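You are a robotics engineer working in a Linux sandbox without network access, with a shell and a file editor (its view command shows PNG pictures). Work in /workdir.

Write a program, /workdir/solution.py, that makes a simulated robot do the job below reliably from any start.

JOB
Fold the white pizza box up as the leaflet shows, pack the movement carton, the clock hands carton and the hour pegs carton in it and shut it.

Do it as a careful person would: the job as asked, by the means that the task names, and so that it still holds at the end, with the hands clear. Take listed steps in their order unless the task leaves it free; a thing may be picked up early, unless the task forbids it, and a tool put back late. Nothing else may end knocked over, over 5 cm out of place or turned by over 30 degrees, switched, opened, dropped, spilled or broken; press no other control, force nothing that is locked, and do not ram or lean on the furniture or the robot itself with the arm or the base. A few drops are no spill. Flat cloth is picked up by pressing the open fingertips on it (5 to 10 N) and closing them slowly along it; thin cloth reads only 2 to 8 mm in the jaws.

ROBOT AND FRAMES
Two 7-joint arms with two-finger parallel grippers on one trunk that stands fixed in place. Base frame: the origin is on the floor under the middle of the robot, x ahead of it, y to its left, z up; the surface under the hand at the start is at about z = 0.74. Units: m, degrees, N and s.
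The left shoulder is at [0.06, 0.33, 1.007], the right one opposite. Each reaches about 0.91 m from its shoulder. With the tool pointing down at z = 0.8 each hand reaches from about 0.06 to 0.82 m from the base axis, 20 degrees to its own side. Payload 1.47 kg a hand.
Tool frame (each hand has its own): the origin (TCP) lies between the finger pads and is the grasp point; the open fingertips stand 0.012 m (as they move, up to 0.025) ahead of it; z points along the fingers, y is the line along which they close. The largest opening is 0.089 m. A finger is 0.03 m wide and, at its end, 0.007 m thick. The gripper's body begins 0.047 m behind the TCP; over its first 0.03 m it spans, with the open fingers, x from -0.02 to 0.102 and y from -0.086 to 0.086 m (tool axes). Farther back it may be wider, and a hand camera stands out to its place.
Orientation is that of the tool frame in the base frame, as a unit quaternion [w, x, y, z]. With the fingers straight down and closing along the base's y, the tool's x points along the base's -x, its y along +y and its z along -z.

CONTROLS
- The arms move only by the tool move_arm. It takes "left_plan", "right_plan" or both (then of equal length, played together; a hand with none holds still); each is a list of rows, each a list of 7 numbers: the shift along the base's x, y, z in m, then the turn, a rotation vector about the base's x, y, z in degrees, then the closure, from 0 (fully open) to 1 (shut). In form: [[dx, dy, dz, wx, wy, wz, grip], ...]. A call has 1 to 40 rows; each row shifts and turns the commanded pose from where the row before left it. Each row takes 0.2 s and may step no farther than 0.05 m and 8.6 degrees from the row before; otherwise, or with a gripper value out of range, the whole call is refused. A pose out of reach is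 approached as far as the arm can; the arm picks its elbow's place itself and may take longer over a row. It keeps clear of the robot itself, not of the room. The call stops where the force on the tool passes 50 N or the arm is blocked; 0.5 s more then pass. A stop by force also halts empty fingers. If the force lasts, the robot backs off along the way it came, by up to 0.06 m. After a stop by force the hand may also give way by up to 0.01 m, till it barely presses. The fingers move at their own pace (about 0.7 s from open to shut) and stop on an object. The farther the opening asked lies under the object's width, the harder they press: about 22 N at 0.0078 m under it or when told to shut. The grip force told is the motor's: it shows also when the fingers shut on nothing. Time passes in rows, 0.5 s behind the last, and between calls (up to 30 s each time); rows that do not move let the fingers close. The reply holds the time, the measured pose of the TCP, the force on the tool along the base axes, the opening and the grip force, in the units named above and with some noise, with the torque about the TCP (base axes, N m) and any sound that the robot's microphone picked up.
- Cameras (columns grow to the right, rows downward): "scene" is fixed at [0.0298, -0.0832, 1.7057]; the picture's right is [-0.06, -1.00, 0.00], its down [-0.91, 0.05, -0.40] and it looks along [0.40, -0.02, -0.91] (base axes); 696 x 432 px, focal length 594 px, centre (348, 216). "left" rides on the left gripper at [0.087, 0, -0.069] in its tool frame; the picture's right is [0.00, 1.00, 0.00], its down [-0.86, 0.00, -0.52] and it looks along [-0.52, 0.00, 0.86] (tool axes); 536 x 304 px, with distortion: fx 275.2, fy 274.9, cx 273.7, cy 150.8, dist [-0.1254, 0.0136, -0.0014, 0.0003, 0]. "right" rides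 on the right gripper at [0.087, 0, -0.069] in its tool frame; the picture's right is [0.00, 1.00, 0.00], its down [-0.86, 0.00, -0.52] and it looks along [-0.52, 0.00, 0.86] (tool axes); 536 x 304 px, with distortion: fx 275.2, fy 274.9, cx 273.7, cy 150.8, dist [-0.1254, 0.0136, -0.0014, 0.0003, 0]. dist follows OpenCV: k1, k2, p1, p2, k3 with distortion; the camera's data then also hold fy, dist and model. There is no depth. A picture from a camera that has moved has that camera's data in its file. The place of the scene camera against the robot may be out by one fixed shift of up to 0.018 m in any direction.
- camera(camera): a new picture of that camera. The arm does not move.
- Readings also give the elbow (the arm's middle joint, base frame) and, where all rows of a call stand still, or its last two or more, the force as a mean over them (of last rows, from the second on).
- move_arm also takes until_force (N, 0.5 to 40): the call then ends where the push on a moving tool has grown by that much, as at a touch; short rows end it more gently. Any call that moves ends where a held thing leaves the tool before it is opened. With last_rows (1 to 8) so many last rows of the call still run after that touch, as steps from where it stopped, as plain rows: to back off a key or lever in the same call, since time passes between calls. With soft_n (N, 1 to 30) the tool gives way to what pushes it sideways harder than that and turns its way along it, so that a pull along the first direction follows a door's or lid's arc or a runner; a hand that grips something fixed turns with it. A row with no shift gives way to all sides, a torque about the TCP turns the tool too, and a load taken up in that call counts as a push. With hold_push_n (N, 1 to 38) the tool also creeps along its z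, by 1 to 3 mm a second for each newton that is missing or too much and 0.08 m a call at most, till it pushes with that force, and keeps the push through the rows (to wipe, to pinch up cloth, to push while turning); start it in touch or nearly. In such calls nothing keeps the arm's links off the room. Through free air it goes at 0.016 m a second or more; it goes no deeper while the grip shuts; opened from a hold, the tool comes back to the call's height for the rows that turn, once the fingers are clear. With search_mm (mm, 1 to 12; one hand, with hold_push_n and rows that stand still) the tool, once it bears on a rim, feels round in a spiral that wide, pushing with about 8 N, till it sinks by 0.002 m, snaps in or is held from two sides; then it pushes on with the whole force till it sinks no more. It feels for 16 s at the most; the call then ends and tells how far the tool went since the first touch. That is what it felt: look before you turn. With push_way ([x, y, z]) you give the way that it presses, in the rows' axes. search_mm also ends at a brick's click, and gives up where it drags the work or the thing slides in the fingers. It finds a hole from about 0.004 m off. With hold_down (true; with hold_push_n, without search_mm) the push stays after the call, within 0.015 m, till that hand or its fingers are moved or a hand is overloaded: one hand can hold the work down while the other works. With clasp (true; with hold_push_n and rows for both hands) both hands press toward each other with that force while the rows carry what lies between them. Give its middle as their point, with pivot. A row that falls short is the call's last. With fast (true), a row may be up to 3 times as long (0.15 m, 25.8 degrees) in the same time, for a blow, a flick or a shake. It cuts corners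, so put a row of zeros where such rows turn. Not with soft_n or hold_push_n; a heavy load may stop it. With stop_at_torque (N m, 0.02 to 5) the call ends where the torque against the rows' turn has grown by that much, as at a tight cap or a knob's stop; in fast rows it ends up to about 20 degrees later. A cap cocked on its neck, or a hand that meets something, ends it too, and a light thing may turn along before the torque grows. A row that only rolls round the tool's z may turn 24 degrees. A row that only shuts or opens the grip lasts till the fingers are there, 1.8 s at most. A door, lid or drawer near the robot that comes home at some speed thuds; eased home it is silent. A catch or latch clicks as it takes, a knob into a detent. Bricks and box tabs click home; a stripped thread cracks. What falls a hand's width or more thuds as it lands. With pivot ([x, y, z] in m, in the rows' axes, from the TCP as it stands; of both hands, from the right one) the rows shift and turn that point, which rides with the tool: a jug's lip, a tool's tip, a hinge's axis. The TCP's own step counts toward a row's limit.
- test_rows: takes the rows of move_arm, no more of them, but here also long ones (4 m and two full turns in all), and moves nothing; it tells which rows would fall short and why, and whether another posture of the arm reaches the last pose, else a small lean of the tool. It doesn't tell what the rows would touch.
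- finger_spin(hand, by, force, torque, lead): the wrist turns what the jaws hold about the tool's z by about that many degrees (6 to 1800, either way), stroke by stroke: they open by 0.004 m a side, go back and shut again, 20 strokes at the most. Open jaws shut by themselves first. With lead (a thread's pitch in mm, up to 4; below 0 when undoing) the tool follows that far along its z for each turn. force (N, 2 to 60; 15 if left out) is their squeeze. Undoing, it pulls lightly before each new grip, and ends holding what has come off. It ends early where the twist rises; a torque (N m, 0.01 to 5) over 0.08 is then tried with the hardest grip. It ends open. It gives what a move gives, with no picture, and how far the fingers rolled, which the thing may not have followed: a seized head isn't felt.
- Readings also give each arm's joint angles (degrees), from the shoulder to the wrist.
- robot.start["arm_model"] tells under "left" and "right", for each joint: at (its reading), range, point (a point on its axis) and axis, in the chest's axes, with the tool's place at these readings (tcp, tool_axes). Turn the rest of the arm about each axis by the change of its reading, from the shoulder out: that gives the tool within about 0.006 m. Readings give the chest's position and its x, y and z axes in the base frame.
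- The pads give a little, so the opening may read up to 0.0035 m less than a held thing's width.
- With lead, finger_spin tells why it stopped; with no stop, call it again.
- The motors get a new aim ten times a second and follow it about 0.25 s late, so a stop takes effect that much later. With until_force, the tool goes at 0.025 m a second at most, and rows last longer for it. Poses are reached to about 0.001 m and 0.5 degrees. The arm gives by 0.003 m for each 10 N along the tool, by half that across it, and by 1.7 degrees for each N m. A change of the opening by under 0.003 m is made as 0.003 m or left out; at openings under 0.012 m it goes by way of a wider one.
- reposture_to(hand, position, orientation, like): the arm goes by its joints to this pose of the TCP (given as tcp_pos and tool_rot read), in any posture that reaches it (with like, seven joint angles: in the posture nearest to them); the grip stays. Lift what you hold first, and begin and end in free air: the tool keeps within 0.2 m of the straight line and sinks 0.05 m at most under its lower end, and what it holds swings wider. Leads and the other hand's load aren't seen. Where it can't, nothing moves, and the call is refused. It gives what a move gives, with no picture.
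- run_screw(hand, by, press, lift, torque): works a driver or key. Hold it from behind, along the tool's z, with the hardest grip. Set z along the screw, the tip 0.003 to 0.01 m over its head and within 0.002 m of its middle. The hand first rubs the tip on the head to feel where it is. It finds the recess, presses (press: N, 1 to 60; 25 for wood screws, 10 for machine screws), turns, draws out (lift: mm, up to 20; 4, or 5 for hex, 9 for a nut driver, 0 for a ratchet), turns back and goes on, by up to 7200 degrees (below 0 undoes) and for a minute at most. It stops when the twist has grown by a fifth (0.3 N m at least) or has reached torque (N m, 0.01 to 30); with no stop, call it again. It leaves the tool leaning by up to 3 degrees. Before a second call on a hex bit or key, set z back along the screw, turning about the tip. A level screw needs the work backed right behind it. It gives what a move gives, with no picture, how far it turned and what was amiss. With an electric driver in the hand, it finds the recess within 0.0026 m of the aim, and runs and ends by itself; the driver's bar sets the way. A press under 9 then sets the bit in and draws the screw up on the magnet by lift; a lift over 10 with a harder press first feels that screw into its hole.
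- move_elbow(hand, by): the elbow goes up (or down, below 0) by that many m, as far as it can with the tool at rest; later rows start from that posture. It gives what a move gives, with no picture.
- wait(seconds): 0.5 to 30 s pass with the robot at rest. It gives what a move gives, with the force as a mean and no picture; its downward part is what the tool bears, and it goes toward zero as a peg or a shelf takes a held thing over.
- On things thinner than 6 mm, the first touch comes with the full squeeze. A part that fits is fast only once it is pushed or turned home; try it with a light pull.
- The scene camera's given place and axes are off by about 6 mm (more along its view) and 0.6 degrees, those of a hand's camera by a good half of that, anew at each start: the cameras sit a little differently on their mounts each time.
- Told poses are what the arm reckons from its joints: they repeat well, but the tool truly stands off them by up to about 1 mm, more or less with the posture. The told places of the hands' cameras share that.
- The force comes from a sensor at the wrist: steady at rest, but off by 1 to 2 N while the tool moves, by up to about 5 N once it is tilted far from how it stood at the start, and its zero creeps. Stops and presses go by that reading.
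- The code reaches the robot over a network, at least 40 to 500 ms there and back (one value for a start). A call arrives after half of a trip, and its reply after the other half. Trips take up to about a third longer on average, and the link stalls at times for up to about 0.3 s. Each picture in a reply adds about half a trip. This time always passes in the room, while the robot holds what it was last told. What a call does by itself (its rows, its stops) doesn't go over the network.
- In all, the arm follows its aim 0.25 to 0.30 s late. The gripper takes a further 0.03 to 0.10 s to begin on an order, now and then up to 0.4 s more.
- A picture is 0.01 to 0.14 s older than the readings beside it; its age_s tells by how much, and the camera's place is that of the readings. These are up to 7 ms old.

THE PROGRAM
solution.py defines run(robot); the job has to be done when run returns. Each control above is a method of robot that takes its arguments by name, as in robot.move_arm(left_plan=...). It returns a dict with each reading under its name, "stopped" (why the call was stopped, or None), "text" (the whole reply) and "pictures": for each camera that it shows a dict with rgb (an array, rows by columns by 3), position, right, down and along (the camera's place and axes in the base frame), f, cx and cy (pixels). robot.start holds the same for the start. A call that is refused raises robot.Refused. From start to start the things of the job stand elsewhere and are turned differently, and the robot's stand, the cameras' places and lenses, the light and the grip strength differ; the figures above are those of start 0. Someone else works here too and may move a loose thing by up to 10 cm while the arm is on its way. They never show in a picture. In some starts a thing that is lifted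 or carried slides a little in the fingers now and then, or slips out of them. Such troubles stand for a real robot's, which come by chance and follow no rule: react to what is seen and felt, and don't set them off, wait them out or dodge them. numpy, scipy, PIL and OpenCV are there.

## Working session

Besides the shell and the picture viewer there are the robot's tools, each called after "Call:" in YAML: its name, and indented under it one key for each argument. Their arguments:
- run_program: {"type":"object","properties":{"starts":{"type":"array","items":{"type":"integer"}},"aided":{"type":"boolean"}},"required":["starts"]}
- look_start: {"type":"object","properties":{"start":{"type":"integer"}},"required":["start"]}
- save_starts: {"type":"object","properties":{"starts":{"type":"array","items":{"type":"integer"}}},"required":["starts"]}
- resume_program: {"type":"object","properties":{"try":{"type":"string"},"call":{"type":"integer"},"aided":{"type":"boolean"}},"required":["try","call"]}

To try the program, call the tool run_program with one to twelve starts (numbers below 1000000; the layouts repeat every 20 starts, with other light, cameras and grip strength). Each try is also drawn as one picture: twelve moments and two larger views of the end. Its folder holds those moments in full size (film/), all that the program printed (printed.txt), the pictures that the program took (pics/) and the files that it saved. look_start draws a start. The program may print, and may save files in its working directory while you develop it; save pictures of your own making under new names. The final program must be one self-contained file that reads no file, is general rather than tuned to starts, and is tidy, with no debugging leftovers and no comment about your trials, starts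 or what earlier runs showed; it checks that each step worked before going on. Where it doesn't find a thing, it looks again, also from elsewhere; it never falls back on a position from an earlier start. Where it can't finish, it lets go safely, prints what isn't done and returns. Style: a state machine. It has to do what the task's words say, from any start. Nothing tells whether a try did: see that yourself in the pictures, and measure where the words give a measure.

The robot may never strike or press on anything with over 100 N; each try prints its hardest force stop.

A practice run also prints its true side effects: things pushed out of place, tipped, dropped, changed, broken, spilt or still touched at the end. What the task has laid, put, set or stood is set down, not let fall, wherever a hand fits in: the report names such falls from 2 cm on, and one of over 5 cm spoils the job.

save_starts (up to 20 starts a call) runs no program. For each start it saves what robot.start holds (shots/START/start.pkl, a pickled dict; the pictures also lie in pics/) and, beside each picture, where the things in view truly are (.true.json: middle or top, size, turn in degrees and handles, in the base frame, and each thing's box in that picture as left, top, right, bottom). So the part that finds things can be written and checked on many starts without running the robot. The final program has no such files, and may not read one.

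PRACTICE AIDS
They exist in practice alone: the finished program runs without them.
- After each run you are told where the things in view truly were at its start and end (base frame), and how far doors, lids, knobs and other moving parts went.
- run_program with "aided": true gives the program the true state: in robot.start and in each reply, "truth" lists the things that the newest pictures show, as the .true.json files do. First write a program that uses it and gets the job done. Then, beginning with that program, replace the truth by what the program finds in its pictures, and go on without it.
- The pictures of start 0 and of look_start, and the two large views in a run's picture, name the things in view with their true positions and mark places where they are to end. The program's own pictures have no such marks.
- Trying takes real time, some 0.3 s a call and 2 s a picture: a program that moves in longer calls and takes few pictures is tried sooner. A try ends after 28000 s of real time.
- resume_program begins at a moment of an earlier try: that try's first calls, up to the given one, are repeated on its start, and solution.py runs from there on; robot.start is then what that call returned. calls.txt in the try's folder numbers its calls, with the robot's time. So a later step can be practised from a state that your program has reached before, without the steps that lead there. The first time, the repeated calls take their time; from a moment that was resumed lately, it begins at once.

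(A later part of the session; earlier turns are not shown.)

View /workdir/v/stop350.png

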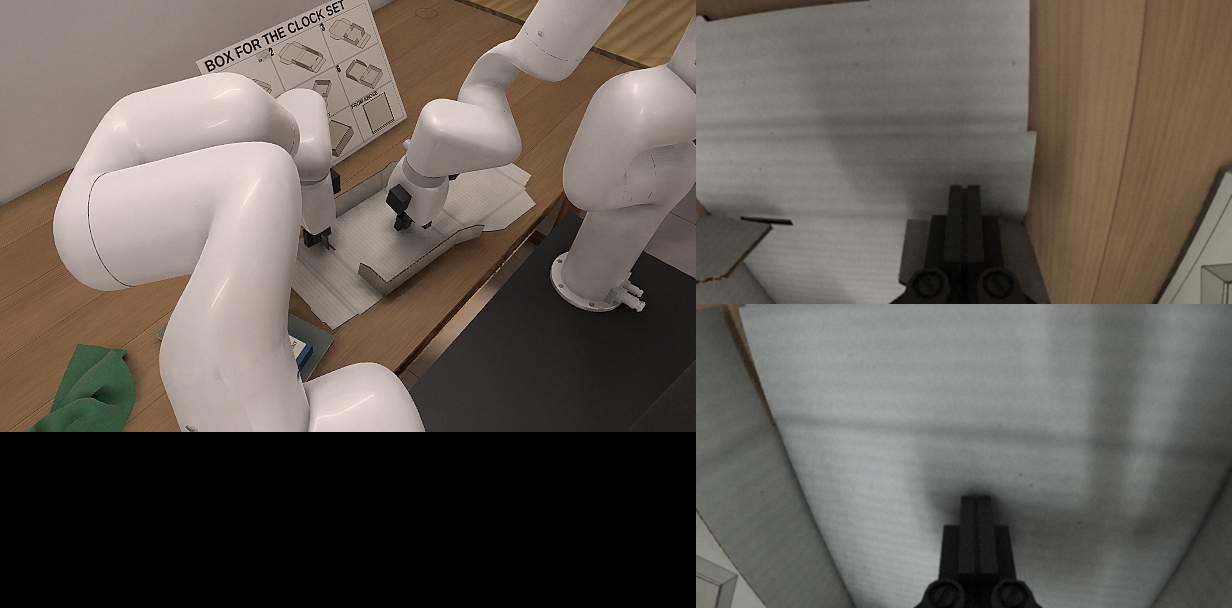

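```bash
cd /workdir && cmp solution.py keep/solution_127.py && echo "final file in place"
```

```text
final file in place
```

Call:
run_program:
  starts: [370,371,372,373,374,375,376,377,378,379]

```text
start 370: the program ran to its end; ended at 1119 s after 576 calls; force stops 0; side effects: none; picture: runs/129_start370/film.png
truly, at the start (base frame, m): white pizza box middle [0.416, -0.118, 0.741], turned 169.0 degrees; movement carton middle [0.329, 0.129, 0.763], turned -77.0 degrees; white pizza box inside top [0.416, -0.119, 0.743], turned 169.0 degrees; clock hands carton middle [0.412, 0.148, 0.76], turned -77.0 degrees; hour pegs carton middle [0.485, 0.166, 0.761], turned -77.0 degrees; green cloth middle [0.482, 0.429, 0.757], its own corners [[0.441, 0.544, 0.741], [0.47, 0.453, 0.74], [0.598, 0.333, 0.741], [0.417, 0.393, 0.741]], 25% lying open; white pizza box back wall middle [0.395, -0.232, 0.741], turned to -0.0 degrees (shut 90.0, open 0.0); white pizza box left side middle [0.535, -0.14, 0.741], turned to 0.0 degrees (shut 90.0, open 0.0); white pizza box left back ear middle [0.514, -0.254, 0.741], turned to 0.0 degrees (shut 90.0, open 0.0); white pizza box right side middle [0.297, -0.095, 0.741], turned to 0.0 degrees (shut 90.0, open 0.0); white pizza box right back ear middle [0.276, -0.209, 0.741], turned to 0.0 degrees (shut 90.0, open 0.0); white pizza box front wall middle [0.438, -0.003, 0.741], turned to -0.0 degrees (shut 90.0, open 0.0); box folding leaflet middle [0.686, -0.278, 0.873], turned -92.0 degrees; white pizza box lid middle [0.374, -0.341, 0.741], turned to 0.0 degrees (shut 90.0, open 0.0); order goods board middle [0.407, 0.147, 0.746], turned -77.0 degrees; white pizza box left front ear middle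 [0.557, -0.025, 0.741], turned to -0.0 degrees (shut 90.0, open 0.0)
truly, at the end (base frame, m): white pizza box middle [0.349, -0.251, 0.741], turned 180.0 degrees; white pizza box back wall middle [0.349, -0.344, 0.766], turned to 87.5 degrees (shut 90.0, open 0.0); green cloth middle [0.482, 0.429, 0.757], its own corners [[0.441, 0.544, 0.741], [0.47, 0.453, 0.74], [0.598, 0.333, 0.741], [0.417, 0.393, 0.741]], 25% lying open; white pizza box left back ear middle [0.418, -0.34, 0.766], turned to 89.4 degrees (shut 90.0, open 0.0); white pizza box lid middle [0.349, -0.258, 0.789], turned to 93.4 degrees (shut 90.0, open 0.0); white pizza box right lid wing middle [0.259, -0.255, 0.77], turned to 96.1 degrees (shut 90.0, open 0.0); white pizza box right side middle [0.253, -0.251, 0.766], turned to 89.6 degrees (shut 90.0, open 0.0); white pizza box left lid wing middle [0.439, -0.255, 0.77], turned to 96.9 degrees (shut 90.0, open 0.0); white pizza box left side middle [0.446, -0.251, 0.766], turned to 89.4 degrees (shut 90.0, open 0.0); white pizza box wall top middle [0.349, -0.163, 0.79], turned to 91.8 degrees (shut 90.0, open 0.0); white pizza box lid flap middle [0.349, -0.171, 0.768], turned to 86.3 degrees (shut 90.0, open 0.0); white pizza box inner wall middle [0.349, -0.167, 0.766], turned to 87.4 degrees (shut 90.0, open 0.0); white pizza box front wall middle [0.349, -0.159, 0.766], turned to 89.4 degrees (shut 90.0, open 0.0); order goods board middle [0.407, 0.147, 0.746], turned -77.0 degrees; box folding leaflet middle [0.686, -0.278, 0.873], turned -92.0 degrees
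truly, parts that move: white pizza box back wall turns from 90 (shut) to 0 (open) degrees: -0 at the start, -0.1 to 90.5 on the way, 87.5 at the end; white pizza box left side turns from 90 (shut) to 0 (open) degrees: 0 at the start, 0 to 147.7 on the way, 89.4 at the end; white pizza box left back ear turns from 90 (shut) to 0 (open) degrees: 0 at the start, -32.6 to 151.1 on the way, 89.4 at the end; white pizza box right side turns from 90 (shut) to 0 (open) degrees: 0 at the start, 0 to 146.7 on the way, 89.6 at the end; white pizza box right back ear turns from 90 (shut) to 0 (open) degrees: 0 at the start, -28 to 155 on the way, 89.4 at the end; white pizza box front wall turns from 90 (shut) to 0 (open) degrees: -0 at the start, -0 to 90.6 on the way, 89.4 at the end; white pizza box lid turns from 90 (shut) to 0 (open) degrees: 0 at the start, -0.1 to 93.4 on the way, 93.4 at the end; white pizza box left front ear turns from 90 (shut) to 0 (open) degrees: -0 at the start, -32.6 to 149.6 on the way, 89.6 at the end
The box is folded, packed and shut.

start 371: the program ran to its end; ended at 1031 s after 537 calls; force stops 0; side effects: none; picture: runs/129_start371/film.png
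truly, at the start (base frame, m): white pizza box middle [0.477, -0.269, 0.741], turned 162.0 degrees; movement carton middle [0.593, 0.138, 0.763], turned 88.0 degrees; white pizza box inside top [0.476, -0.271, 0.743], turned 162.0 degrees; clock hands carton middle [0.508, 0.14, 0.76], turned 88.0 degrees; hour pegs carton middle [0.433, 0.142, 0.761], turned 88.0 degrees; order goods board middle [0.513, 0.14, 0.746], turned 88.0 degrees; white pizza box right side middle [0.362, -0.231, 0.741], turned to 0.0 degrees (shut 90.0, open 0.0); white pizza box right back ear middle [0.326, -0.341, 0.741], turned to 0.0 degrees (shut 90.0, open 0.0); white pizza box right front ear middle [0.398, -0.12, 0.741], turned to -0.0 degrees (shut 90.0, open 0.0); white pizza box back wall middle [0.44, -0.38, 0.741], turned to -0.0 degrees (shut 90.0, open 0.0); white pizza box front wall middle [0.513, -0.159, 0.741], turned to -0.0 degrees (shut 90.0, open 0.0); white pizza box wall top middle [0.522, -0.132, 0.741], turned to -0.0 degrees (shut 90.0, open 0.0); white pizza box inner wall middle [0.53, -0.106, 0.741], turned to 0.0 degrees (shut 90.0, open 0.0); white pizza box left side middle [0.592, -0.307, 0.741], turned to 0.0 degrees (shut 90.0, open 0.0); white pizza box right lid wing middle [0.299, -0.454, 0.741], turned to 0.0 degrees (shut 90.0, open 0.0); white pizza box left back ear middle [0.556, -0.417, 0.741], turned to 0.0 degrees (shut 90.0, open 0.0)
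truly, at the end (base frame, m): white pizza box middle [0.498, -0.177, 0.741], turned 172.0 degrees; white pizza box back wall middle [0.484, -0.268, 0.766], turned to 87.5 degrees (shut 90.0, open 0.0); green cloth middle [0.582, 0.379, 0.757], its own corners [[0.541, 0.494, 0.741], [0.57, 0.403, 0.74], [0.698, 0.283, 0.741], [0.517, 0.343, 0.741]], 25% lying open; white pizza box left back ear middle [0.554, -0.275, 0.766], turned to 89.4 degrees (shut 90.0, open 0.0); white pizza box right lid wing middle [0.408, -0.167, 0.771], turned to 95.2 degrees (shut 90.0, open 0.0); white pizza box lid middle [0.497, -0.184, 0.79], turned to 93.0 degrees (shut 90.0, open 0.0); white pizza box right side middle [0.402, -0.163, 0.766], turned to 89.3 degrees (shut 90.0, open 0.0)
truly, parts that move: white pizza box right side turns from 90 (shut) to 0 (open) degrees: 0 at the start, 0 to 151.5 on the way, 89.3 at the end; white pizza box right back ear turns from 90 (shut) to 0 (open) degrees: 0 at the start, -47.9 to 155 on the way, 89.4 at the end; white pizza box right front ear turns from 90 (shut) to 0 (open) degrees: -0 at the start, -47.9 to 150.3 on the way, 89.6 at the end; white pizza box back wall turns from 90 (shut) to 0 (open) degrees: -0 at the start, -0.2 to 90.5 on the way, 87.5 at the end; white pizza box front wall turns from 90 (shut) to 0 (open) degrees: -0 at the start, -0 to 90.6 on the way, 89.4 at the end; white pizza box wall top turns from 90 (shut) to 0 (open) degrees: -0 at the start, -0 to 97.2 on the way, 90.7 at the end; white pizza box inner wall turns from 90 (shut) to 0 (open) degrees: 0 at the start, 0 to 110.4 on the way, 88.5 at the end; white pizza box left side turns from 90 (shut) to 0 (open) degrees: 0 at the start, 0 to 147.3 on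 the way, 89.3 at the end
The box is folded, packed and shut.

start 372: the program ran to its end; ended at 983 s after 499 calls; force stops 0; side effects: none; picture: runs/129_start372/film.png
truly, at the start (base frame, m): white pizza box middle [0.428, -0.166, 0.741], turned 179.0 degrees; movement carton middle [0.358, 0.14, 0.763], turned -90.0 degrees; white pizza box inside top [0.428, -0.168, 0.743], turned 179.0 degrees; clock hands carton middle [0.443, 0.14, 0.76], turned -90.0 degrees; hour pegs carton middle [0.518, 0.14, 0.761], turned -90.0 degrees; white pizza box left back ear middle [0.548, -0.283, 0.741], turned to 0.0 degrees (shut 90.0, open 0.0); white pizza box left lid wing middle [0.537, -0.398, 0.741], turned to 0.0 degrees (shut 90.0, open 0.0); white pizza box back wall middle [0.427, -0.282, 0.741], turned to -0.0 degrees (shut 90.0, open 0.0); box folding leaflet middle [0.74, -0.172, 0.873], turned -86.0 degrees; white pizza box lid middle [0.426, -0.393, 0.741], turned to 0.0 degrees (shut 90.0, open 0.0); white pizza box left side middle [0.55, -0.167, 0.741], turned to 0.0 degrees (shut 90.0, open 0.0); order goods board middle [0.438, 0.14, 0.746], turned -90.0 degrees; white pizza box lid flap middle [0.425, -0.5, 0.741], turned to 0.0 degrees (shut 90.0, open 0.0); white pizza box right back ear middle [0.306, -0.281, 0.741], turned to 0.0 degrees (shut 90.0, open 0.0); white pizza box right lid wing middle [0.315, -0.396, 0.741], turned to 0.0 degrees (shut 90.0, open 0.0); white pizza box left front ear middle [0.551, -0.05, 0.741], turned to -0.0 degrees (shut 90.0, open 0.0)
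truly, at the end (base frame, m): white pizza box middle [0.457, -0.15, 0.741], turned 179.0 degrees; green cloth middle [0.532, 0.429, 0.757], its own corners [[0.491, 0.544, 0.741], [0.52, 0.452, 0.74], [0.648, 0.333, 0.741], [0.468, 0.392, 0.741]], 25% lying open; white pizza box back wall middle [0.456, -0.243, 0.766], turned to 87.5 degrees (shut 90.0, open 0.0); white pizza box left back ear middle [0.525, -0.24, 0.766], turned to 89.4 degrees (shut 90.0, open 0.0); white pizza box right lid wing middle [0.367, -0.153, 0.771], turned to 95.1 degrees (shut 90.0, open 0.0); white pizza box lid middle [0.457, -0.157, 0.79], turned to 92.9 degrees (shut 90.0, open 0.0); white pizza box right side middle [0.36, -0.149, 0.766], turned to 89.3 degrees (shut 90.0, open 0.0); order goods board middle [0.438, 0.14, 0.746], turned -90.0 degrees
truly, parts that move: white pizza box left back ear turns from 90 (shut) to 0 (open) degrees: 0 at the start, -23.6 to 152.4 on the way, 89.4 at the end; white pizza box left lid wing turns from 90 (shut) to 0 (open) degrees: 0 at the start, 0 to 166 on the way, 96.4 at the end; white pizza box back wall turns from 90 (shut) to 0 (open) degrees: -0 at the start, -0.2 to 90.5 on the way, 87.5 at the end; white pizza box lid turns from 90 (shut) to 0 (open) degrees: 0 at the start, 0 to 92.9 on the way, 92.9 at the end; white pizza box left side turns from 90 (shut) to 0 (open) degrees: 0 at the start, 0 to 144.4 on the way, 89.3 at the end; white pizza box lid flap turns from 90 (shut) to 0 (open) degrees: 0 at the start, 0 to 97.8 on the way, 86.8 at the end; white pizza box right back ear turns from 90 (shut) to 0 (open) degrees: 0 at the start, -47.7 to 154.6 on the way, 89.4 at the end; white pizza box right lid wing turns from 90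 (shut) to 0 (open) degrees: 0 at the start, 0 to 164 on the way, 95.1 at the end
The box is folded, packed and shut.

start 373: the program ran to its end; ended at 1079 s after 498 calls; force stops 0; side effects: none; picture: runs/129_start373/film.png
truly, at the start (base frame, m): white pizza box middle [0.504, -0.232, 0.741], turned -179.0 degrees; movement carton middle [0.56, 0.075, 0.763], turned 81.0 degrees; white pizza box inside top [0.504, -0.233, 0.743], turned -179.0 degrees; clock hands carton middle [0.476, 0.089, 0.76], turned 81.0 degrees; hour pegs carton middle [0.402, 0.101, 0.761], turned 81.0 degrees; order goods board middle [0.481, 0.088, 0.746], turned 81.0 degrees; white pizza box right side middle [0.382, -0.234, 0.741], turned to 0.0 degrees (shut 90.0, open 0.0); white pizza box inner wall middle [0.5, -0.06, 0.741], turned to 0.0 degrees (shut 90.0, open 0.0); white pizza box right front ear middle [0.38, -0.117, 0.741], turned to -0.0 degrees (shut 90.0, open 0.0); white pizza box right back ear middle [0.385, -0.35, 0.741], turned to 0.0 degrees (shut 90.0, open 0.0); green cloth middle [0.582, 0.329, 0.757], its own corners [[0.541, 0.444, 0.741], [0.57, 0.353, 0.74], [0.698, 0.233, 0.741], [0.517, 0.293, 0.741]], 25% lying open; white pizza box wall top middle [0.5, -0.088, 0.741], turned to -0.0 degrees (shut 90.0, open 0.0); white pizza box front wall middle [0.501, -0.115, 0.741], turned to -0.0 degrees (shut 90.0, open 0.0); white pizza box back wall middle [0.506, -0.348, 0.741], turned to -0.0 degrees (shut 90.0, open 0.0); white pizza box left side middle [0.625, -0.229, 0.741], turned to 0.0 degrees (shut 90.0, open 0.0); white pizza box right lid wing middle [0.398, -0.465, 0.741], turned to 0.0 degrees (shut 90.0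, open 0.0)
truly, at the end (base frame, m): white pizza box middle [0.495, -0.178, 0.741], turned 171.0 degrees; white pizza box inside top [0.495, -0.18, 0.743], turned 171.0 degrees; white pizza box back wall middle [0.481, -0.269, 0.766], turned to 87.5 degrees (shut 90.0, open 0.0); green cloth middle [0.582, 0.329, 0.757], its own corners [[0.541, 0.444, 0.741], [0.57, 0.353, 0.74], [0.698, 0.233, 0.741], [0.517, 0.293, 0.741]], 25% lying open; white pizza box left back ear middle [0.55, -0.276, 0.766], turned to 89.4 degrees (shut 90.0, open 0.0); white pizza box right lid wing middle [0.406, -0.168, 0.771], turned to 97.2 degrees (shut 90.0, open 0.0); white pizza box lid middle [0.494, -0.185, 0.79], turned to 93.0 degrees (shut 90.0, open 0.0); white pizza box right side middle [0.4, -0.163, 0.766], turned to 91.2 degrees (shut 90.0, open 0.0); white pizza box left lid wing middle [0.583, -0.196, 0.771], turned to 98.5 degrees (shut 90.0, open 0.0)
truly, parts that move: white pizza box right side turns from 90 (shut) to 0 (open) degrees: 0 at the start, 0 to 144.8 on the way, 91.2 at the end; white pizza box inner wall turns from 90 (shut) to 0 (open) degrees: 0 at the start, 0 to 110.1 on the way, 88.3 at the end; white pizza box right front ear turns from 90 (shut) to 0 (open) degrees: -0 at the start, -24 to 149.3 on the way, 89.6 at the end; white pizza box right back ear turns from 90 (shut) to 0 (open) degrees: 0 at the start, -24 to 150.6 on the way, 89.5 at the end; white pizza box wall top turns from 90 (shut) to 0 (open) degrees: -0 at the start, -0 to 97.2 on the way, 90.9 at the end; white pizza box front wall turns from 90 (shut) to 0 (open) degrees: -0 at the start, -0 to 90.5 on the way, 89.4 at the end; white pizza box back wall turns from 90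 (shut) to 0 (open) degrees: -0 at the start, -0.2 to 90.5 on the way, 87.5 at the end; white pizza box left side turns from 90 (shut) to 0 (open) degrees: 0 at the start, 0 to 148.1 on the way, 89.3 at the end
The box is folded, packed and shut.

start 374: the program ran to its end; ended at 1101 s after 546 calls; force stops 0; side effects: none; picture: runs/129_start374/film.png
truly, at the start (base frame, m): white pizza box middle [0.498, -0.304, 0.741], turned -176.0 degrees; movement carton middle [0.382, 0.107, 0.763], turned -104.0 degrees; white pizza box inside top [0.498, -0.306, 0.743], turned -176.0 degrees; clock hands carton middle [0.465, 0.087, 0.76], turned -104.0 degrees; hour pegs carton middle [0.538, 0.069, 0.761], turned -104.0 degrees; white pizza box back wall middle [0.507, -0.42, 0.741], turned to -0.0 degrees (shut 90.0, open 0.0); order goods board middle [0.46, 0.088, 0.746], turned -104.0 degrees; white pizza box right back ear middle [0.386, -0.428, 0.741], turned to 0.0 degrees (shut 90.0, open 0.0); white pizza box lid middle [0.514, -0.531, 0.741], turned to 0.0 degrees (shut 90.0, open 0.0); white pizza box left back ear middle [0.627, -0.411, 0.741], turned to 0.0 degrees (shut 90.0, open 0.0); white pizza box right side middle [0.377, -0.312, 0.741], turned to 0.0 degrees (shut 90.0, open 0.0); white pizza box right lid wing middle [0.404, -0.542, 0.741], turned to 0.0 degrees (shut 90.0, open 0.0); white pizza box left side middle [0.619, -0.295, 0.741], turned to 0.0 degrees (shut 90.0, open 0.0); white pizza box left lid wing middle [0.625, -0.526, 0.741], turned to 0.0 degrees (shut 90.0, open 0.0); white pizza box front wall middle [0.49, -0.188, 0.741], turned to -0.0 degrees (shut 90.0, open 0.0); white pizza box inner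 wall middle [0.486, -0.133, 0.741], turned to 0.0 degrees (shut 90.0, open 0.0)
truly, at the end (base frame, m): white pizza box middle [0.459, -0.168, 0.741], turned -180.0 degrees; white pizza box back wall middle [0.459, -0.261, 0.766], turned to 87.4 degrees (shut 90.0, open 0.0); green cloth middle [0.582, 0.329, 0.757], its own corners [[0.541, 0.444, 0.741], [0.57, 0.353, 0.74], [0.698, 0.233, 0.741], [0.517, 0.293, 0.741]], 25% lying open; white pizza box left back ear middle [0.528, -0.256, 0.766], turned to 89.4 degrees (shut 90.0, open 0.0); white pizza box right lid wing middle [0.368, -0.172, 0.771], turned to 92.7 degrees (shut 90.0, open 0.0); white pizza box right side middle [0.362, -0.168, 0.766], turned to 89.3 degrees (shut 90.0, open 0.0); white pizza box lid middle [0.459, -0.175, 0.79], turned to 92.7 degrees (shut 90.0, open 0.0); white pizza box left lid wing middle [0.549, -0.172, 0.771], turned to 96.6 degrees (shut 90.0, open 0.0)
truly, parts that move: white pizza box back wall turns from 90 (shut) to 0 (open) degrees: -0 at the start, -0.3 to 90.5 on the way, 87.4 at the end; white pizza box right back ear turns from 90 (shut) to 0 (open) degrees: 0 at the start, -23 to 148.9 on the way, 89.4 at the end; white pizza box lid turns from 90 (shut) to 0 (open) degrees: 0 at the start, 0 to 92.7 on the way, 92.7 at the end; white pizza box left back ear turns from 90 (shut) to 0 (open) degrees: 0 at the start, -29.7 to 152.8 on the way, 89.4 at the end; white pizza box right side turns from 90 (shut) to 0 (open) degrees: 0 at the start, 0 to 144.4 on the way, 89.3 at the end; white pizza box right lid wing turns from 90 (shut) to 0 (open) degrees: 0 at the start, 0 to 160 on the way, 92.7 at the end; white pizza box left side turns from 90 (shut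) to 0 (open) degrees: 0 at the start, 0 to 147.3 on the way, 89.2 at the end; white pizza box left lid wing turns from 90 (shut) to 0 (open) degrees: 0 at the start, 0 to 166.8 on the way, 96.6 at the end
pack the first carton: the fingers did not get down beside the movement carton
The box is folded, packed and shut.

start 375: the program ran to its end; ended at 1001 s after 533 calls; force stops 0; side effects: none; picture: runs/129_start375/film.png
truly, at the start (base frame, m): white pizza box middle [0.448, -0.061, 0.741], turned 161.0 degrees; movement carton middle [0.354, 0.162, 0.763], turned -82.0 degrees; white pizza box inside top [0.448, -0.063, 0.743], turned 161.0 degrees; clock hands carton middle [0.439, 0.173, 0.76], turned -82.0 degrees; hour pegs carton middle [0.513, 0.184, 0.761], turned -82.0 degrees; order goods board middle [0.434, 0.173, 0.746], turned -82.0 degrees; white pizza box inner wall middle [0.505, 0.101, 0.741], turned to -0.0 degrees (shut 90.0, open 0.0); white pizza box back wall middle [0.41, -0.171, 0.741], turned to -0.0 degrees (shut 90.0, open 0.0); white pizza box wall top middle [0.496, 0.075, 0.741], turned to -0.0 degrees (shut 90.0, open 0.0); white pizza box left back ear middle [0.524, -0.211, 0.741], turned to 0.0 degrees (shut 90.0, open 0.0); green cloth middle [0.532, 0.479, 0.757], its own corners [[0.491, 0.594, 0.741], [0.52, 0.503, 0.74], [0.648, 0.383, 0.741], [0.467, 0.443, 0.741]], 25% lying open; white pizza box right front ear middle [0.373, 0.09, 0.741], turned to -0.0 degrees (shut 90.0, open 0.0); white pizza box left side middle [0.562, -0.101, 0.741], turned to -0.0 degrees (shut 90.0, open 0.0); white pizza box front wall middle [0.487, 0.048, 0.741], turned to -0.0 degrees (shut 90.0,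 open 0.0); white pizza box right back ear middle [0.296, -0.13, 0.741], turned to 0.0 degrees (shut 90.0, open 0.0); white pizza box lid middle [0.373, -0.276, 0.741], turned to -0.0 degrees (shut 90.0, open 0.0)
truly, at the end (base frame, m): white pizza box middle [0.503, -0.115, 0.741], turned 172.0 degrees; green cloth middle [0.532, 0.479, 0.757], its own corners [[0.491, 0.594, 0.741], [0.52, 0.503, 0.74], [0.648, 0.383, 0.741], [0.467, 0.443, 0.741]], 25% lying open; white pizza box back wall middle [0.49, -0.207, 0.766], turned to 87.4 degrees (shut 90.0, open 0.0); order goods board middle [0.434, 0.172, 0.746], turned -82.0 degrees; white pizza box left back ear middle [0.559, -0.213, 0.766], turned to 89.4 degrees (shut 90.0, open 0.0)
truly, parts that move: white pizza box inner wall turns from 90 (shut) to 0 (open) degrees: -0 at the start, -0 to 110.1 on the way, 86.7 at the end; white pizza box back wall turns from 90 (shut) to 0 (open) degrees: -0 at the start, -0.1 to 90.5 on the way, 87.4 at the end; white pizza box wall top turns from 90 (shut) to 0 (open) degrees: -0 at the start, -0 to 97.1 on the way, 92.4 at the end; white pizza box left back ear turns from 90 (shut) to 0 (open) degrees: 0 at the start, -30.4 to 150.4 on the way, 89.4 at the end; white pizza box right front ear turns from 90 (shut) to 0 (open) degrees: -0 at the start, -44.5 to 151.5 on the way, 89.6 at the end; white pizza box left side turns from 90 (shut) to 0 (open) degrees: -0 at the start, -0 to 147.4 on the way, 89.5 at the end; white pizza box front wall turns from 90 (shut) to 0 (open) degrees: -0 at the start, -0 to 90.7 on the way, 89.4 at the end; white pizza box right back ear turns from 90 (shut) to 0 (open) degrees: 0 at the start, -44.4 to 151.4 on the way, 89.4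 at the end
The box is folded, packed and shut.

start 376: the program ran to its end; ended at 456 s after 246 calls; force stops 0; side effects: none; picture: runs/129_start376/film.png
truly, at the start (base frame, m): white pizza box middle [0.485, -0.228, 0.741], turned 163.0 degrees; movement carton middle [0.592, 0.081, 0.763], turned 86.0 degrees; white pizza box inside top [0.484, -0.23, 0.743], turned 163.0 degrees; clock hands carton middle [0.508, 0.088, 0.76], turned 86.0 degrees; hour pegs carton middle [0.433, 0.093, 0.761], turned 86.0 degrees; white pizza box right side middle [0.369, -0.193, 0.741], turned to 0.0 degrees (shut 90.0, open 0.0); order goods board middle [0.513, 0.087, 0.746], turned 86.0 degrees; white pizza box right back ear middle [0.335, -0.304, 0.741], turned to 0.0 degrees (shut 90.0, open 0.0); white pizza box back wall middle [0.451, -0.34, 0.741], turned to -0.0 degrees (shut 90.0, open 0.0); white pizza box right front ear middle [0.403, -0.081, 0.741], turned to -0.0 degrees (shut 90.0, open 0.0); white pizza box front wall middle [0.518, -0.117, 0.741], turned to -0.0 degrees (shut 90.0, open 0.0); white pizza box wall top middle [0.527, -0.09, 0.741], turned to -0.0 degrees (shut 90.0, open 0.0); white pizza box inner wall middle [0.534, -0.064, 0.741], turned to 0.0 degrees (shut 90.0, open 0.0); white pizza box left side middle [0.601, -0.264, 0.741], turned to 0.0 degrees (shut 90.0, open 0.0); white pizza box left back ear middle [0.567, -0.374, 0.741], turned to 0.0 degrees (shut 90.0, open 0.0); white pizza box right lid wing middle [0.311, -0.417, 0.741], turned to 0.0 degrees (shut 90.0, open 0.0)
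truly, at the end (base frame, m): white pizza box middle [0.433, -0.2, 0.741], turned -180.0 degrees; movement carton middle [0.592, 0.081, 0.763], turned 86.0 degrees; white pizza box inside top [0.433, -0.202, 0.743], turned -180.0 degrees; clock hands carton middle [0.508, 0.088, 0.76], turned 86.0 degrees; hour pegs carton middle [0.433, 0.093, 0.761], turned 86.0 degrees; white pizza box left side middle [0.554, -0.2, 0.742], turned to 0.1 degrees (shut 90.0, open 0.0); white pizza box right front ear middle [0.328, -0.084, 0.765], turned to -11.0 degrees (shut 90.0, open 0.0); white pizza box wall top middle [0.432, -0.056, 0.742], turned to 0.0 degrees (shut 90.0, open 0.0); white pizza box front wall middle [0.432, -0.084, 0.742], turned to 0.1 degrees (shut 90.0, open 0.0); white pizza box inner wall middle [0.432, -0.029, 0.742], turned to -0.0 degrees (shut 90.0, open 0.0); white pizza box left back ear middle [0.554, -0.315, 0.742], turned to 0.2 degrees (shut 90.0, open 0.0); white pizza box left front ear middle [0.553, -0.082, 0.742], turned to 0.2 degrees (shut 90.0, open 0.0); white pizza box right side middle [0.334, -0.201, 0.766], turned to 85.2 degrees (shut 90.0, open 0.0); white pizza box back wall middle [0.433, -0.317, 0.741], turned to -0.0 degrees (shut 90.0, open 0.0); order goods board middle [0.513, 0.087, 0.746], turned 86.0 degrees; box folding leaflet middle [0.8, -0.217, 0.873], turned -101.0 degrees
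truly, parts that move: white pizza box right side turns from 90 (shut) to 0 (open) degrees: 0 at the start, 0 to 145.4 on the way, 85.2 at the end; white pizza box right back ear turns from 90 (shut) to 0 (open) degrees: 0 at the start, -25.9 to 0 on the way, -11 at the end; white pizza box back wall turns from 90 (shut) to 0 (open) degrees: -0 at the start, -0.3 to 0.1 on the way, -0 at the end; white pizza box right front ear turns from 90 (shut) to 0 (open) degrees: -0 at the start, -25.9 to -0 on the way, -11 at the end; white pizza box front wall turns from 90 (shut) to 0 (open) degrees: -0 at the start, -0 to 0.1 on the way, 0.1 at the end; white pizza box wall top turns from 90 (shut) to 0 (open) degrees: -0 at the start, -0 to -0 on the way, 0 at the end; white pizza box inner wall turns from 90 (shut) to 0 (open) degrees: 0 at the start, 0 to 0 on the way, -0 at the end; white pizza box left side turns from 90 (shut) to 0 (open) degrees: 0 at the start, 0 to 0.1 on the way, 0.1 at the end
raise the far side: the right hand met something on its way down
raise the far side: the right hand met something on its way down
raise the far side: the right hand met something on its way down
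raise the far side: the right hand met something on its way down
raise the far side: the right hand met something on its way down
raise the far side: the right hand met something on its way down
raise the far side: the right hand met something on its way down
raise the far side: the right hand met something on its way down
Not done: raise the far side, turn in the near front ear, turn in the far front ear, turn in the near back ear, turn in the far back ear, fold and lock the front wall, raise the near wing, raise the far wing, raise the lid's flap, pack the first carton, pack the second carton, pack the third carton, crease the back wall, shut the lid, take the hands away

start 377: the program ran to its end; ended at 1196 s after 553 calls; force stops 0; side effects: none; picture: runs/129_start377/film.png
truly, at the start (base frame, m): white pizza box middle [0.472, -0.173, 0.741], turned -169.0 degrees; movement carton middle [0.37, 0.173, 0.763], turned -109.0 degrees; white pizza box inside top [0.473, -0.175, 0.743], turned -169.0 degrees; clock hands carton middle [0.451, 0.146, 0.76], turned -109.0 degrees; hour pegs carton middle [0.522, 0.123, 0.761], turned -109.0 degrees; white pizza box back wall middle [0.494, -0.287, 0.741], turned to -0.0 degrees (shut 90.0, open 0.0); white pizza box left side middle [0.592, -0.151, 0.741], turned to 0.0 degrees (shut 90.0, open 0.0); white pizza box left back ear middle [0.613, -0.264, 0.741], turned to 0.0 degrees (shut 90.0, open 0.0); order goods board middle [0.446, 0.148, 0.746], turned -109.0 degrees; box folding leaflet middle [0.729, -0.137, 0.873], turned -88.0 degrees; white pizza box right side middle [0.353, -0.196, 0.741], turned to 0.0 degrees (shut 90.0, open 0.0); white pizza box right back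 ear middle [0.375, -0.309, 0.741], turned to 0.0 degrees (shut 90.0, open 0.0); white pizza box front wall middle [0.451, -0.059, 0.741], turned to -0.0 degrees (shut 90.0, open 0.0); white pizza box lid middle [0.515, -0.397, 0.741], turned to 0.0 degrees (shut 90.0, open 0.0); white pizza box left front ear middle [0.57, -0.035, 0.741], turned to -0.0 degrees (shut 90.0, open 0.0); white pizza box wall top middle [0.446, -0.032, 0.741], turned to -0.0 degrees (shut 90.0, open 0.0)
truly, at the end (base frame, m): white pizza box middle [0.428, -0.196, 0.741], turned -172.0 degrees; green cloth middle [0.532, 0.429, 0.757], its own corners [[0.491, 0.544, 0.741], [0.52, 0.453, 0.74], [0.648, 0.333, 0.741], [0.467, 0.393, 0.741]], 25% lying open; white pizza box back wall middle [0.441, -0.288, 0.766], turned to 87.5 degrees (shut 90.0, open 0.0); white pizza box right lid wing middle [0.339, -0.212, 0.771], turned to 94.8 degrees (shut 90.0, open 0.0); white pizza box left back ear middle [0.509, -0.275, 0.766], turned to 89.4 degrees (shut 90.0, open 0.0); white pizza box right side middle [0.333, -0.209, 0.766], turned to 89.8 degrees (shut 90.0, open 0.0); white pizza box lid middle [0.429, -0.203, 0.79], turned to 92.8 degrees (shut 90.0, open 0.0); white pizza box left lid wing middle [0.517, -0.188, 0.771], turned to 97.8 degrees (shut 90.0, open 0.0); white pizza box left side middle [0.524, -0.183, 0.766], turned to 89.3 degrees (shut 90.0, open 0.0); order goods board middle [0.446, 0.148, 0.746], turned -109.0 degrees; white pizza box wall top middle [0.416, -0.109, 0.791], turned to 90.4 degrees (shut 90.0, open 0.0); white pizza box lid flap middle [0.418, -0.117, 0.769], turned to 86.8 degrees (shut 90.0, open 0.0)
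truly, parts that move: white pizza box back wall turns from 90 (shut) to 0 (open) degrees: -0 at the start, -0.2 to 90.5 on the way, 87.5 at the end; white pizza box left side turns from 90 (shut) to 0 (open) degrees: 0 at the start, 0 to 145.8 on the way, 89.3 at the end; white pizza box left back ear turns from 90 (shut) to 0 (open) degrees: 0 at the start, -27.3 to 151.9 on the way, 89.4 at the end; white pizza box right side turns from 90 (shut) to 0 (open) degrees: 0 at the start, 0 to 148.1 on the way, 89.8 at the end; white pizza box right back ear turns from 90 (shut) to 0 (open) degrees: 0 at the start, -34.9 to 155.6 on the way, 89.4 at the end; white pizza box front wall turns from 90 (shut) to 0 (open) degrees: -0 at the start, -0 to 90.7 on the way, 89.4 at the end; white pizza box lid turns from 90 (shut) to 0 (open) degrees: 0 at the start, 0 to 92.8 on the way, 92.8 at the end; white pizza box left front ear turns from 90 (shut) to 0 (open) degrees: -0 at the start, -27.3 to 149.7 on the way, 89.6 at the end
The box is folded, packed and shut.

start 378: the program ran to its end; ended at 1109 s after 575 calls; force stops 0; side effects: none; picture: runs/129_start378/film.png
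truly, at the start (base frame, m): white pizza box middle [0.429, -0.141, 0.741], turned 177.0 degrees; movement carton middle [0.358, 0.19, 0.763], turned -90.0 degrees; white pizza box inside top [0.429, -0.143, 0.743], turned 177.0 degrees; clock hands carton middle [0.443, 0.19, 0.76], turned -90.0 degrees; hour pegs carton middle [0.518, 0.19, 0.761], turned -90.0 degrees; white pizza box left side middle [0.55, -0.148, 0.741], turned to 0.0 degrees (shut 90.0, open 0.0); white pizza box front wall middle [0.435, -0.025, 0.741], turned to -0.0 degrees (shut 90.0, open 0.0); white pizza box back wall middle [0.423, -0.257, 0.741], turned to -0.0 degrees (shut 90.0, open 0.0); white pizza box right side middle [0.308, -0.135, 0.741], turned to 0.0 degrees (shut 90.0, open 0.0); white pizza box wall top middle [0.437, 0.003, 0.741], turned to -0.0 degrees (shut 90.0, open 0.0); white pizza box left front ear middle [0.556, -0.03, 0.741], turned to -0.0 degrees (shut 90.0, open 0.0); white pizza box left back ear middle [0.544, -0.263, 0.741], turned to 0.0 degrees (shut 90.0, open 0.0); white pizza box inner wall middle [0.438, 0.03, 0.741], turned to 0.0 degrees (shut 90.0, open 0.0); white pizza box right front ear middle [0.314, -0.018, 0.741], turned to -0.0 degrees (shut 90.0, open 0.0); white pizza box right back ear middle [0.302, -0.251, 0.741], turned to 0.0 degrees (shut 90.0, open 0.0); order goods board middle [0.438, 0.19, 0.746], turned -90.0 degrees
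truly, at the end (base frame, m): white pizza box middle [0.448, -0.157, 0.741], turned 171.0 degrees; green cloth middle [0.532, 0.479, 0.757], its own corners [[0.491, 0.594, 0.741], [0.52, 0.502, 0.74], [0.648, 0.383, 0.741], [0.468, 0.442, 0.741]], 25% lying open; white pizza box back wall middle [0.433, -0.249, 0.766], turned to 87.4 degrees (shut 90.0, open 0.0); white pizza box left back ear middle [0.502, -0.255, 0.766], turned to 89.4 degrees (shut 90.0, open 0.0); order goods board middle [0.438, 0.19, 0.746], turned -90.0 degrees; white pizza box lid middle [0.447, -0.164, 0.791], turned to 92.5 degrees (shut 90.0, open 0.0); white pizza box right lid wing middle [0.357, -0.147, 0.771], turned to 93.9 degrees (shut 90.0, open 0.0); white pizza box right side middle [0.352, -0.142, 0.766], turned to 89.2 degrees (shut 90.0, open 0.0); white pizza box left lid wing middle [0.536, -0.175, 0.772], turned to 96.9 degrees (shut 90.0, open 0.0); white pizza box left side middle [0.543, -0.172, 0.766], turned to 90.4 degrees (shut 90.0, open 0.0)
truly, parts that move: white pizza box left side turns from 90 (shut) to 0 (open) degrees: 0 at the start, 0 to 149.5 on the way, 90.4 at the end; white pizza box front wall turns from 90 (shut) to 0 (open) degrees: -0 at the start, -0 to 90.6 on the way, 89.4 at the end; white pizza box back wall turns from 90 (shut) to 0 (open) degrees: -0 at the start, -0.1 to 90.5 on the way, 87.4 at the end; white pizza box right side turns from 90 (shut) to 0 (open) degrees: 0 at the start, 0 to 147.6 on the way, 89.2 at the end; white pizza box wall top turns from 90 (shut) to 0 (open) degrees: -0 at the start, -0 to 97.3 on the way, 90.4 at the end; white pizza box left front ear turns from 90 (shut) to 0 (open) degrees: -0 at the start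, -40.6 to 150.1 on the way, 89.6 at the end; white pizza box left back ear turns from 90 (shut) to 0 (open) degrees: 0 at the start, -40.5 to 154.4 on the way, 89.4 at the end; white pizza box inner wall turns from 90 (shut) to 0 (open) degrees: 0 at the start, 0 to 110.8 on the way, 88.7 at the end
pack the third carton: stopped in row 5 (left hand): the held thing left the tool; the commanded pose is now the measured one
The box is folded, packed and shut.

start 379: the program ran to its end; ended at 1127 s after 525 calls; force stops 0; side effects: none; picture: runs/129_start379/film.png
truly, at the start (base frame, m): white pizza box middle [0.515, -0.295, 0.741], turned -167.0 degrees; movement carton middle [0.62, 0.063, 0.763], turned 107.0 degrees; white pizza box inside top [0.515, -0.297, 0.743], turned -167.0 degrees; clock hands carton middle [0.538, 0.039, 0.76], turned 107.0 degrees; hour pegs carton middle [0.466, 0.017, 0.761], turned 107.0 degrees; white pizza box right side middle [0.396, -0.322, 0.741], turned to 0.0 degrees (shut 90.0, open 0.0); white pizza box right front ear middle [0.371, -0.207, 0.741], turned to -0.0 degrees (shut 90.0, open 0.0); white pizza box front wall middle [0.489, -0.182, 0.741], turned to -0.0 degrees (shut 90.0, open 0.0); white pizza box right back ear middle [0.422, -0.435, 0.741], turned to 0.0 degrees (shut 90.0, open 0.0); white pizza box back wall middle [0.54, -0.409, 0.741], turned to -0.0 degrees (shut 90.0, open 0.0); white pizza box wall top middle [0.483, -0.155, 0.741], turned to -0.0 degrees (shut 90.0, open 0.0); white pizza box inner wall middle [0.477, -0.128, 0.741], turned to 0.0 degrees (shut 90.0, open 0.0); white pizza box left side middle [0.633, -0.269, 0.741], turned to 0.0 degrees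 (shut 90.0, open 0.0); white pizza box left front ear middle [0.607, -0.154, 0.741], turned to -0.0 degrees (shut 90.0, open 0.0); white pizza box left back ear middle [0.658, -0.382, 0.741], turned to 0.0 degrees (shut 90.0, open 0.0); order goods board middle [0.543, 0.04, 0.746], turned 107.0 degrees
truly, at the end (base frame, m): white pizza box middle [0.399, -0.214, 0.741], turned 180.0 degrees; white pizza box inside top [0.399, -0.216, 0.743], turned 180.0 degrees; white pizza box back wall middle [0.399, -0.307, 0.766], turned to 87.4 degrees (shut 90.0, open 0.0); white pizza box left back ear middle [0.468, -0.303, 0.766], turned to 89.4 degrees (shut 90.0, open 0.0); white pizza box lid middle [0.399, -0.221, 0.79], turned to 92.6 degrees (shut 90.0, open 0.0); white pizza box right lid wing middle [0.31, -0.218, 0.771], turned to 97.9 degrees (shut 90.0, open 0.0); white pizza box right side middle [0.302, -0.214, 0.766], turned to 89.7 degrees (shut 90.0, open 0.0); green cloth middle [0.582, 0.329, 0.757], its own corners [[0.541, 0.444, 0.741], [0.57, 0.353, 0.74], [0.698, 0.233, 0.741], [0.517, 0.293, 0.741]], 25% lying open; white pizza box left lid wing middle [0.488, -0.218, 0.771], turned to 98.0 degrees (shut 90.0, open 0.0); white pizza box left side middle [0.496, -0.214, 0.766], turned to 89.4 degrees (shut 90.0, open 0.0); white pizza box wall top middle [0.399, -0.126, 0.79], turned to 91.9 degrees (shut 90.0, open 0.0); white pizza box lid flap middle [0.399, -0.134, 0.77], turned to 87.0 degrees (shut 90.0, open 0.0); white pizza box inner wall middle [0.399, -0.129, 0.766], turned to 87.3 degrees (shut 90.0, open 0.0); white pizza box front wall middle [0.399, -0.122, 0.766], turned to 89.4 degrees (shut 90.0, open 0.0)
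truly, parts that move: white pizza box right side turns from 90 (shut) to 0 (open) degrees: 0 at the start, 0 to 146.6 on the way, 89.7 at the end; white pizza box right front ear turns from 90 (shut) to 0 (open) degrees: -0 at the start, -27.9 to 149.6 on the way, 89.6 at the end; white pizza box front wall turns from 90 (shut) to 0 (open) degrees: -0 at the start, -0 to 90.6 on the way, 89.4 at the end; white pizza box right back ear turns from 90 (shut) to 0 (open) degrees: 0 at the start, -27.9 to 153.6 on the way, 89.4 at the end; white pizza box back wall turns from 90 (shut) to 0 (open) degrees: -0 at the start, -0.3 to 90.5 on the way, 87.4 at the end; white pizza box wall top turns from 90 (shut) to 0 (open) degrees: -0 at the start, -0 to 96.1 on the way, 91.9 at the end; white pizza box inner wall turns from 90 (shut) to 0 (open) degrees: 0 at the start, 0 to 110.3 on the way, 87.3 at the end; white pizza box left side turns from 90 (shut) to 0 (open) degrees: 0 at the start, 0 to 146.7 on the way, 89.4 at the end
The box is folded, packed and shut.
```

```bash
cd /workdir && cmp solution.py keep/solution_127.py && echo same; awk '$1>40 && $1<135' runs/129_start376/calls.txt | awk '{printf "%s:%s:%s ",$1,$2,substr($4,1,6)}'; echo; sed -n '/^def lift_flap/,/^def overbend/p' src/h_folds.py; sed -n '/^def press_at/,/^$/p;/^class Flap/,/^def /p' src/*.py | head -70; grep -n -A8 "def shun" src/g_plan.py
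```

```text
same
41:73.4:move_a 42:74.8:move_a 43:76.6:move_a 44:78.2:move_a 45:79.4:move_a 46:82.8:move_a 47:85.4:move_a 48:87.0:wait 49:88.1:move_a 50:89.6:move_a 51:89.7:camera 52:92.2:move_a 53:95.7:move_a 54:97.9:move_a 55:99.1:move_a 56:100.3:move_a 57:101.4:move_a 58:102.2:move_a 59:106.8:wait 60:108.4:move_a 61:109.4:move_a 62:110.6:move_a 63:110.7:camera 64:114.3:move_a 65:119.7:move_a 66:120.8:move_e 67:123.8:move_a 68:123.9:camera 69:124.0:camera 70:125.7:move_a 71:128.6:move_a 72:130.4:move_a 73:131.6:move_a 74:133.0:move_a 75:134.2:move_a 76:134.3:camera 77:135.7:move_a 78:138.7:move_a 79:139.9:move_a 80:141.0:move_a 81:142.1:move_a 82:143.2:move_a 83:146.2:move_a 84:148.2:move_a 85:150.7:camera 86:150.9:camera 87:154.8:move_a 88:157.7:move_a 89:159.4:move_a 90:160.7:move_a 91:162.1:move_a 92:163.3:move_a 93:163.4:camera 94:165.6:move_a 95:168.6:move_a 96:169.8:move_a 97:171.0:move_a 98:172.4:move_a 99:173.4:move_a 100:175.6:move_a 101:177.7:move_a 102:186.0:move_a 103:186.1:camera 104:186.2:camera 105:190.2:move_a 106:193.1:move_a 107:194.9:move_a 108:196.2:move_a 109:197.6:move_a 110:198.8:move_a 111:198.9:camera 112:200.5:move_a 113:203.4:move_a 114:204.7:move_a 115:205.7:move_a 116:206.8:move_a 117:207.9:move_a 118:210.9:move_a 119:213.0:move_a 120:219.6:move_a 121:220.9:move_e 122:228.1:move_a 123:228.2:camera 124:230.8:move_a 125:232.9:move_a 126:234.3:move_a 127:235.9:move_a 128:237.5:move_a 129:239.4:move_a 130:239.4:camera 131:247.4:move_a 132:248.5:move_e 133:252.3:move_a 134:252.4:camera 
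def lift_flap(hand, flap, scoop, top):
    """Take a flap off the table and bend it up to top degrees."""
    first = math.degrees(3.2 / flap.length)
    get_under(hand, flap, scoop, [
        flap.under_pose(flap.underside(angle, flap.length), scoop, ramp(angle, (first, 22), (scoop.lean, 12)),
                        ramp(angle, (first, 46), (3, 7.2)), ramp(angle, (first, 30), (1, 0)))
        for angle in np.linspace(first, 46, 14)])
    hand.move([flap.arc_pose(angle).shifted(hand.give(ramp(angle, (36, 125), (6, 4.5)) * flap.along(angle + 90)))
               for angle in np.linspace(46, top, 9)[1:]])
    hand.job.call("wait", seconds=1)
    hand.shift(15 * flap.out + 45 * Z)


def overbend(hand, flap, goal, most):
def press_at(spot, axes):
    """The shut fingers over a spot, with their lowest edge at its height."""
    return Pose.of_tip(spot, axes, 0).shifted(Z * (abs(axes[2]) @ (FINGER_HALF, FINGER_THICK, 0)))

class Flap(namedtuple("Flap", "hinge out length side")):
    """A part of the blank that lies on the table beyond a crease, and how the hand meets it."""

    @property
    def crease(self):
        return np.cross(Z, self.out)

    def along(self, angle):
        return self.out * cos(angle) + Z * sin(angle)

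    def underside(self, angle, reach):
        return self.hinge + HALF_CARD * (Z + self.along(angle - 90)) + reach * self.along(angle)

    def axes(self, lean, twist=0, roll=0):
        return turn(Z, twist) @ turn(self.out, roll) @ tool_axes(self.side * self.crease, self.out, lean)

    def corner(self, which, opening):
        return self.side * vec(which * FINGER_HALF, opening / 2, 0)

    def contact(self, angle, lean, overlap):
        """Where the fingertips are when they bear on the flap, overlapping it by so much."""
        if angle < 90 - lean:
            return self.underside(angle, self.length) + overlap * self.axes(lean)[:, 2]
        return self.underside(angle, self.length - overlap)

    def ready_pose(self, scoop):
        spot = self.hinge + FINGER_HALF * self.crease + (self.length + 5) * self.out
        return Pose.of_tip(spot, self.axes(scoop.lean, scoop.twist), scoop.opening, self.corner(1, scoop.opening))

    def under_pose(self, edge, scoop, lean, depth, share):
        """The pad's leading corner under an edge; share is how much of the roll is left."""
        axes = self.axes(lean, -scoop.back * share, scoop.roll * share)
        return Pose.of_tip(edge + depth * axes[:, 2] - FINGER_HALF * self.crease, axes, scoop.opening,
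                           self.corner(-1, scoop.opening))

    def arc_pose(self, angle, lean=12):
        overlap = ramp(angle, (36, 90 - lean), (6, 11))
        opening = ramp(angle, (70, 115), (FLAP_SCOOP.opening, 27))
        return pad_at(self.contact(angle, lean, overlap), self.axes(lean), opening, self.out)

    def press_pose(self, angle):
        return back_at(self.contact(angle, 0, 8), self.axes(0), -self.out)

    def pressed_angle(self, hand):
        tip = hand.pose.tip((0, -self.side * FINGER_THICK, 0)) - self.hinge - HALF_CARD * Z
        out, up = tip @ self.out, tip[2]
        return math.degrees(math.atan2(up, out) + math.asin(HALF_CARD / math.hypot(up, out))) % 360


def get_under(hand, flap, scoop, path):
38:    def shun(self, hand, pose, met_other_arm=False):
39-        """Keep plans away from a pose in world axes that the hand did not get to."""
40-        self.shunned.append((hand, hand_balls(*pose)))
41-        self.wariness = min(self.wariness + 25 * met_other_arm, 50)
42-
43-    def margins(self, hand, poses, places=np.zeros((1, 3)), passing=False):
44-        """For poses in box axes, at each place of the box: margins, and the arm's balls."""
45-        turns = np.array([turn(Z, yaw) for yaw in places[:, 2]])
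46-        tcps, axes, openings = map(np.array, zip(*poses))
```

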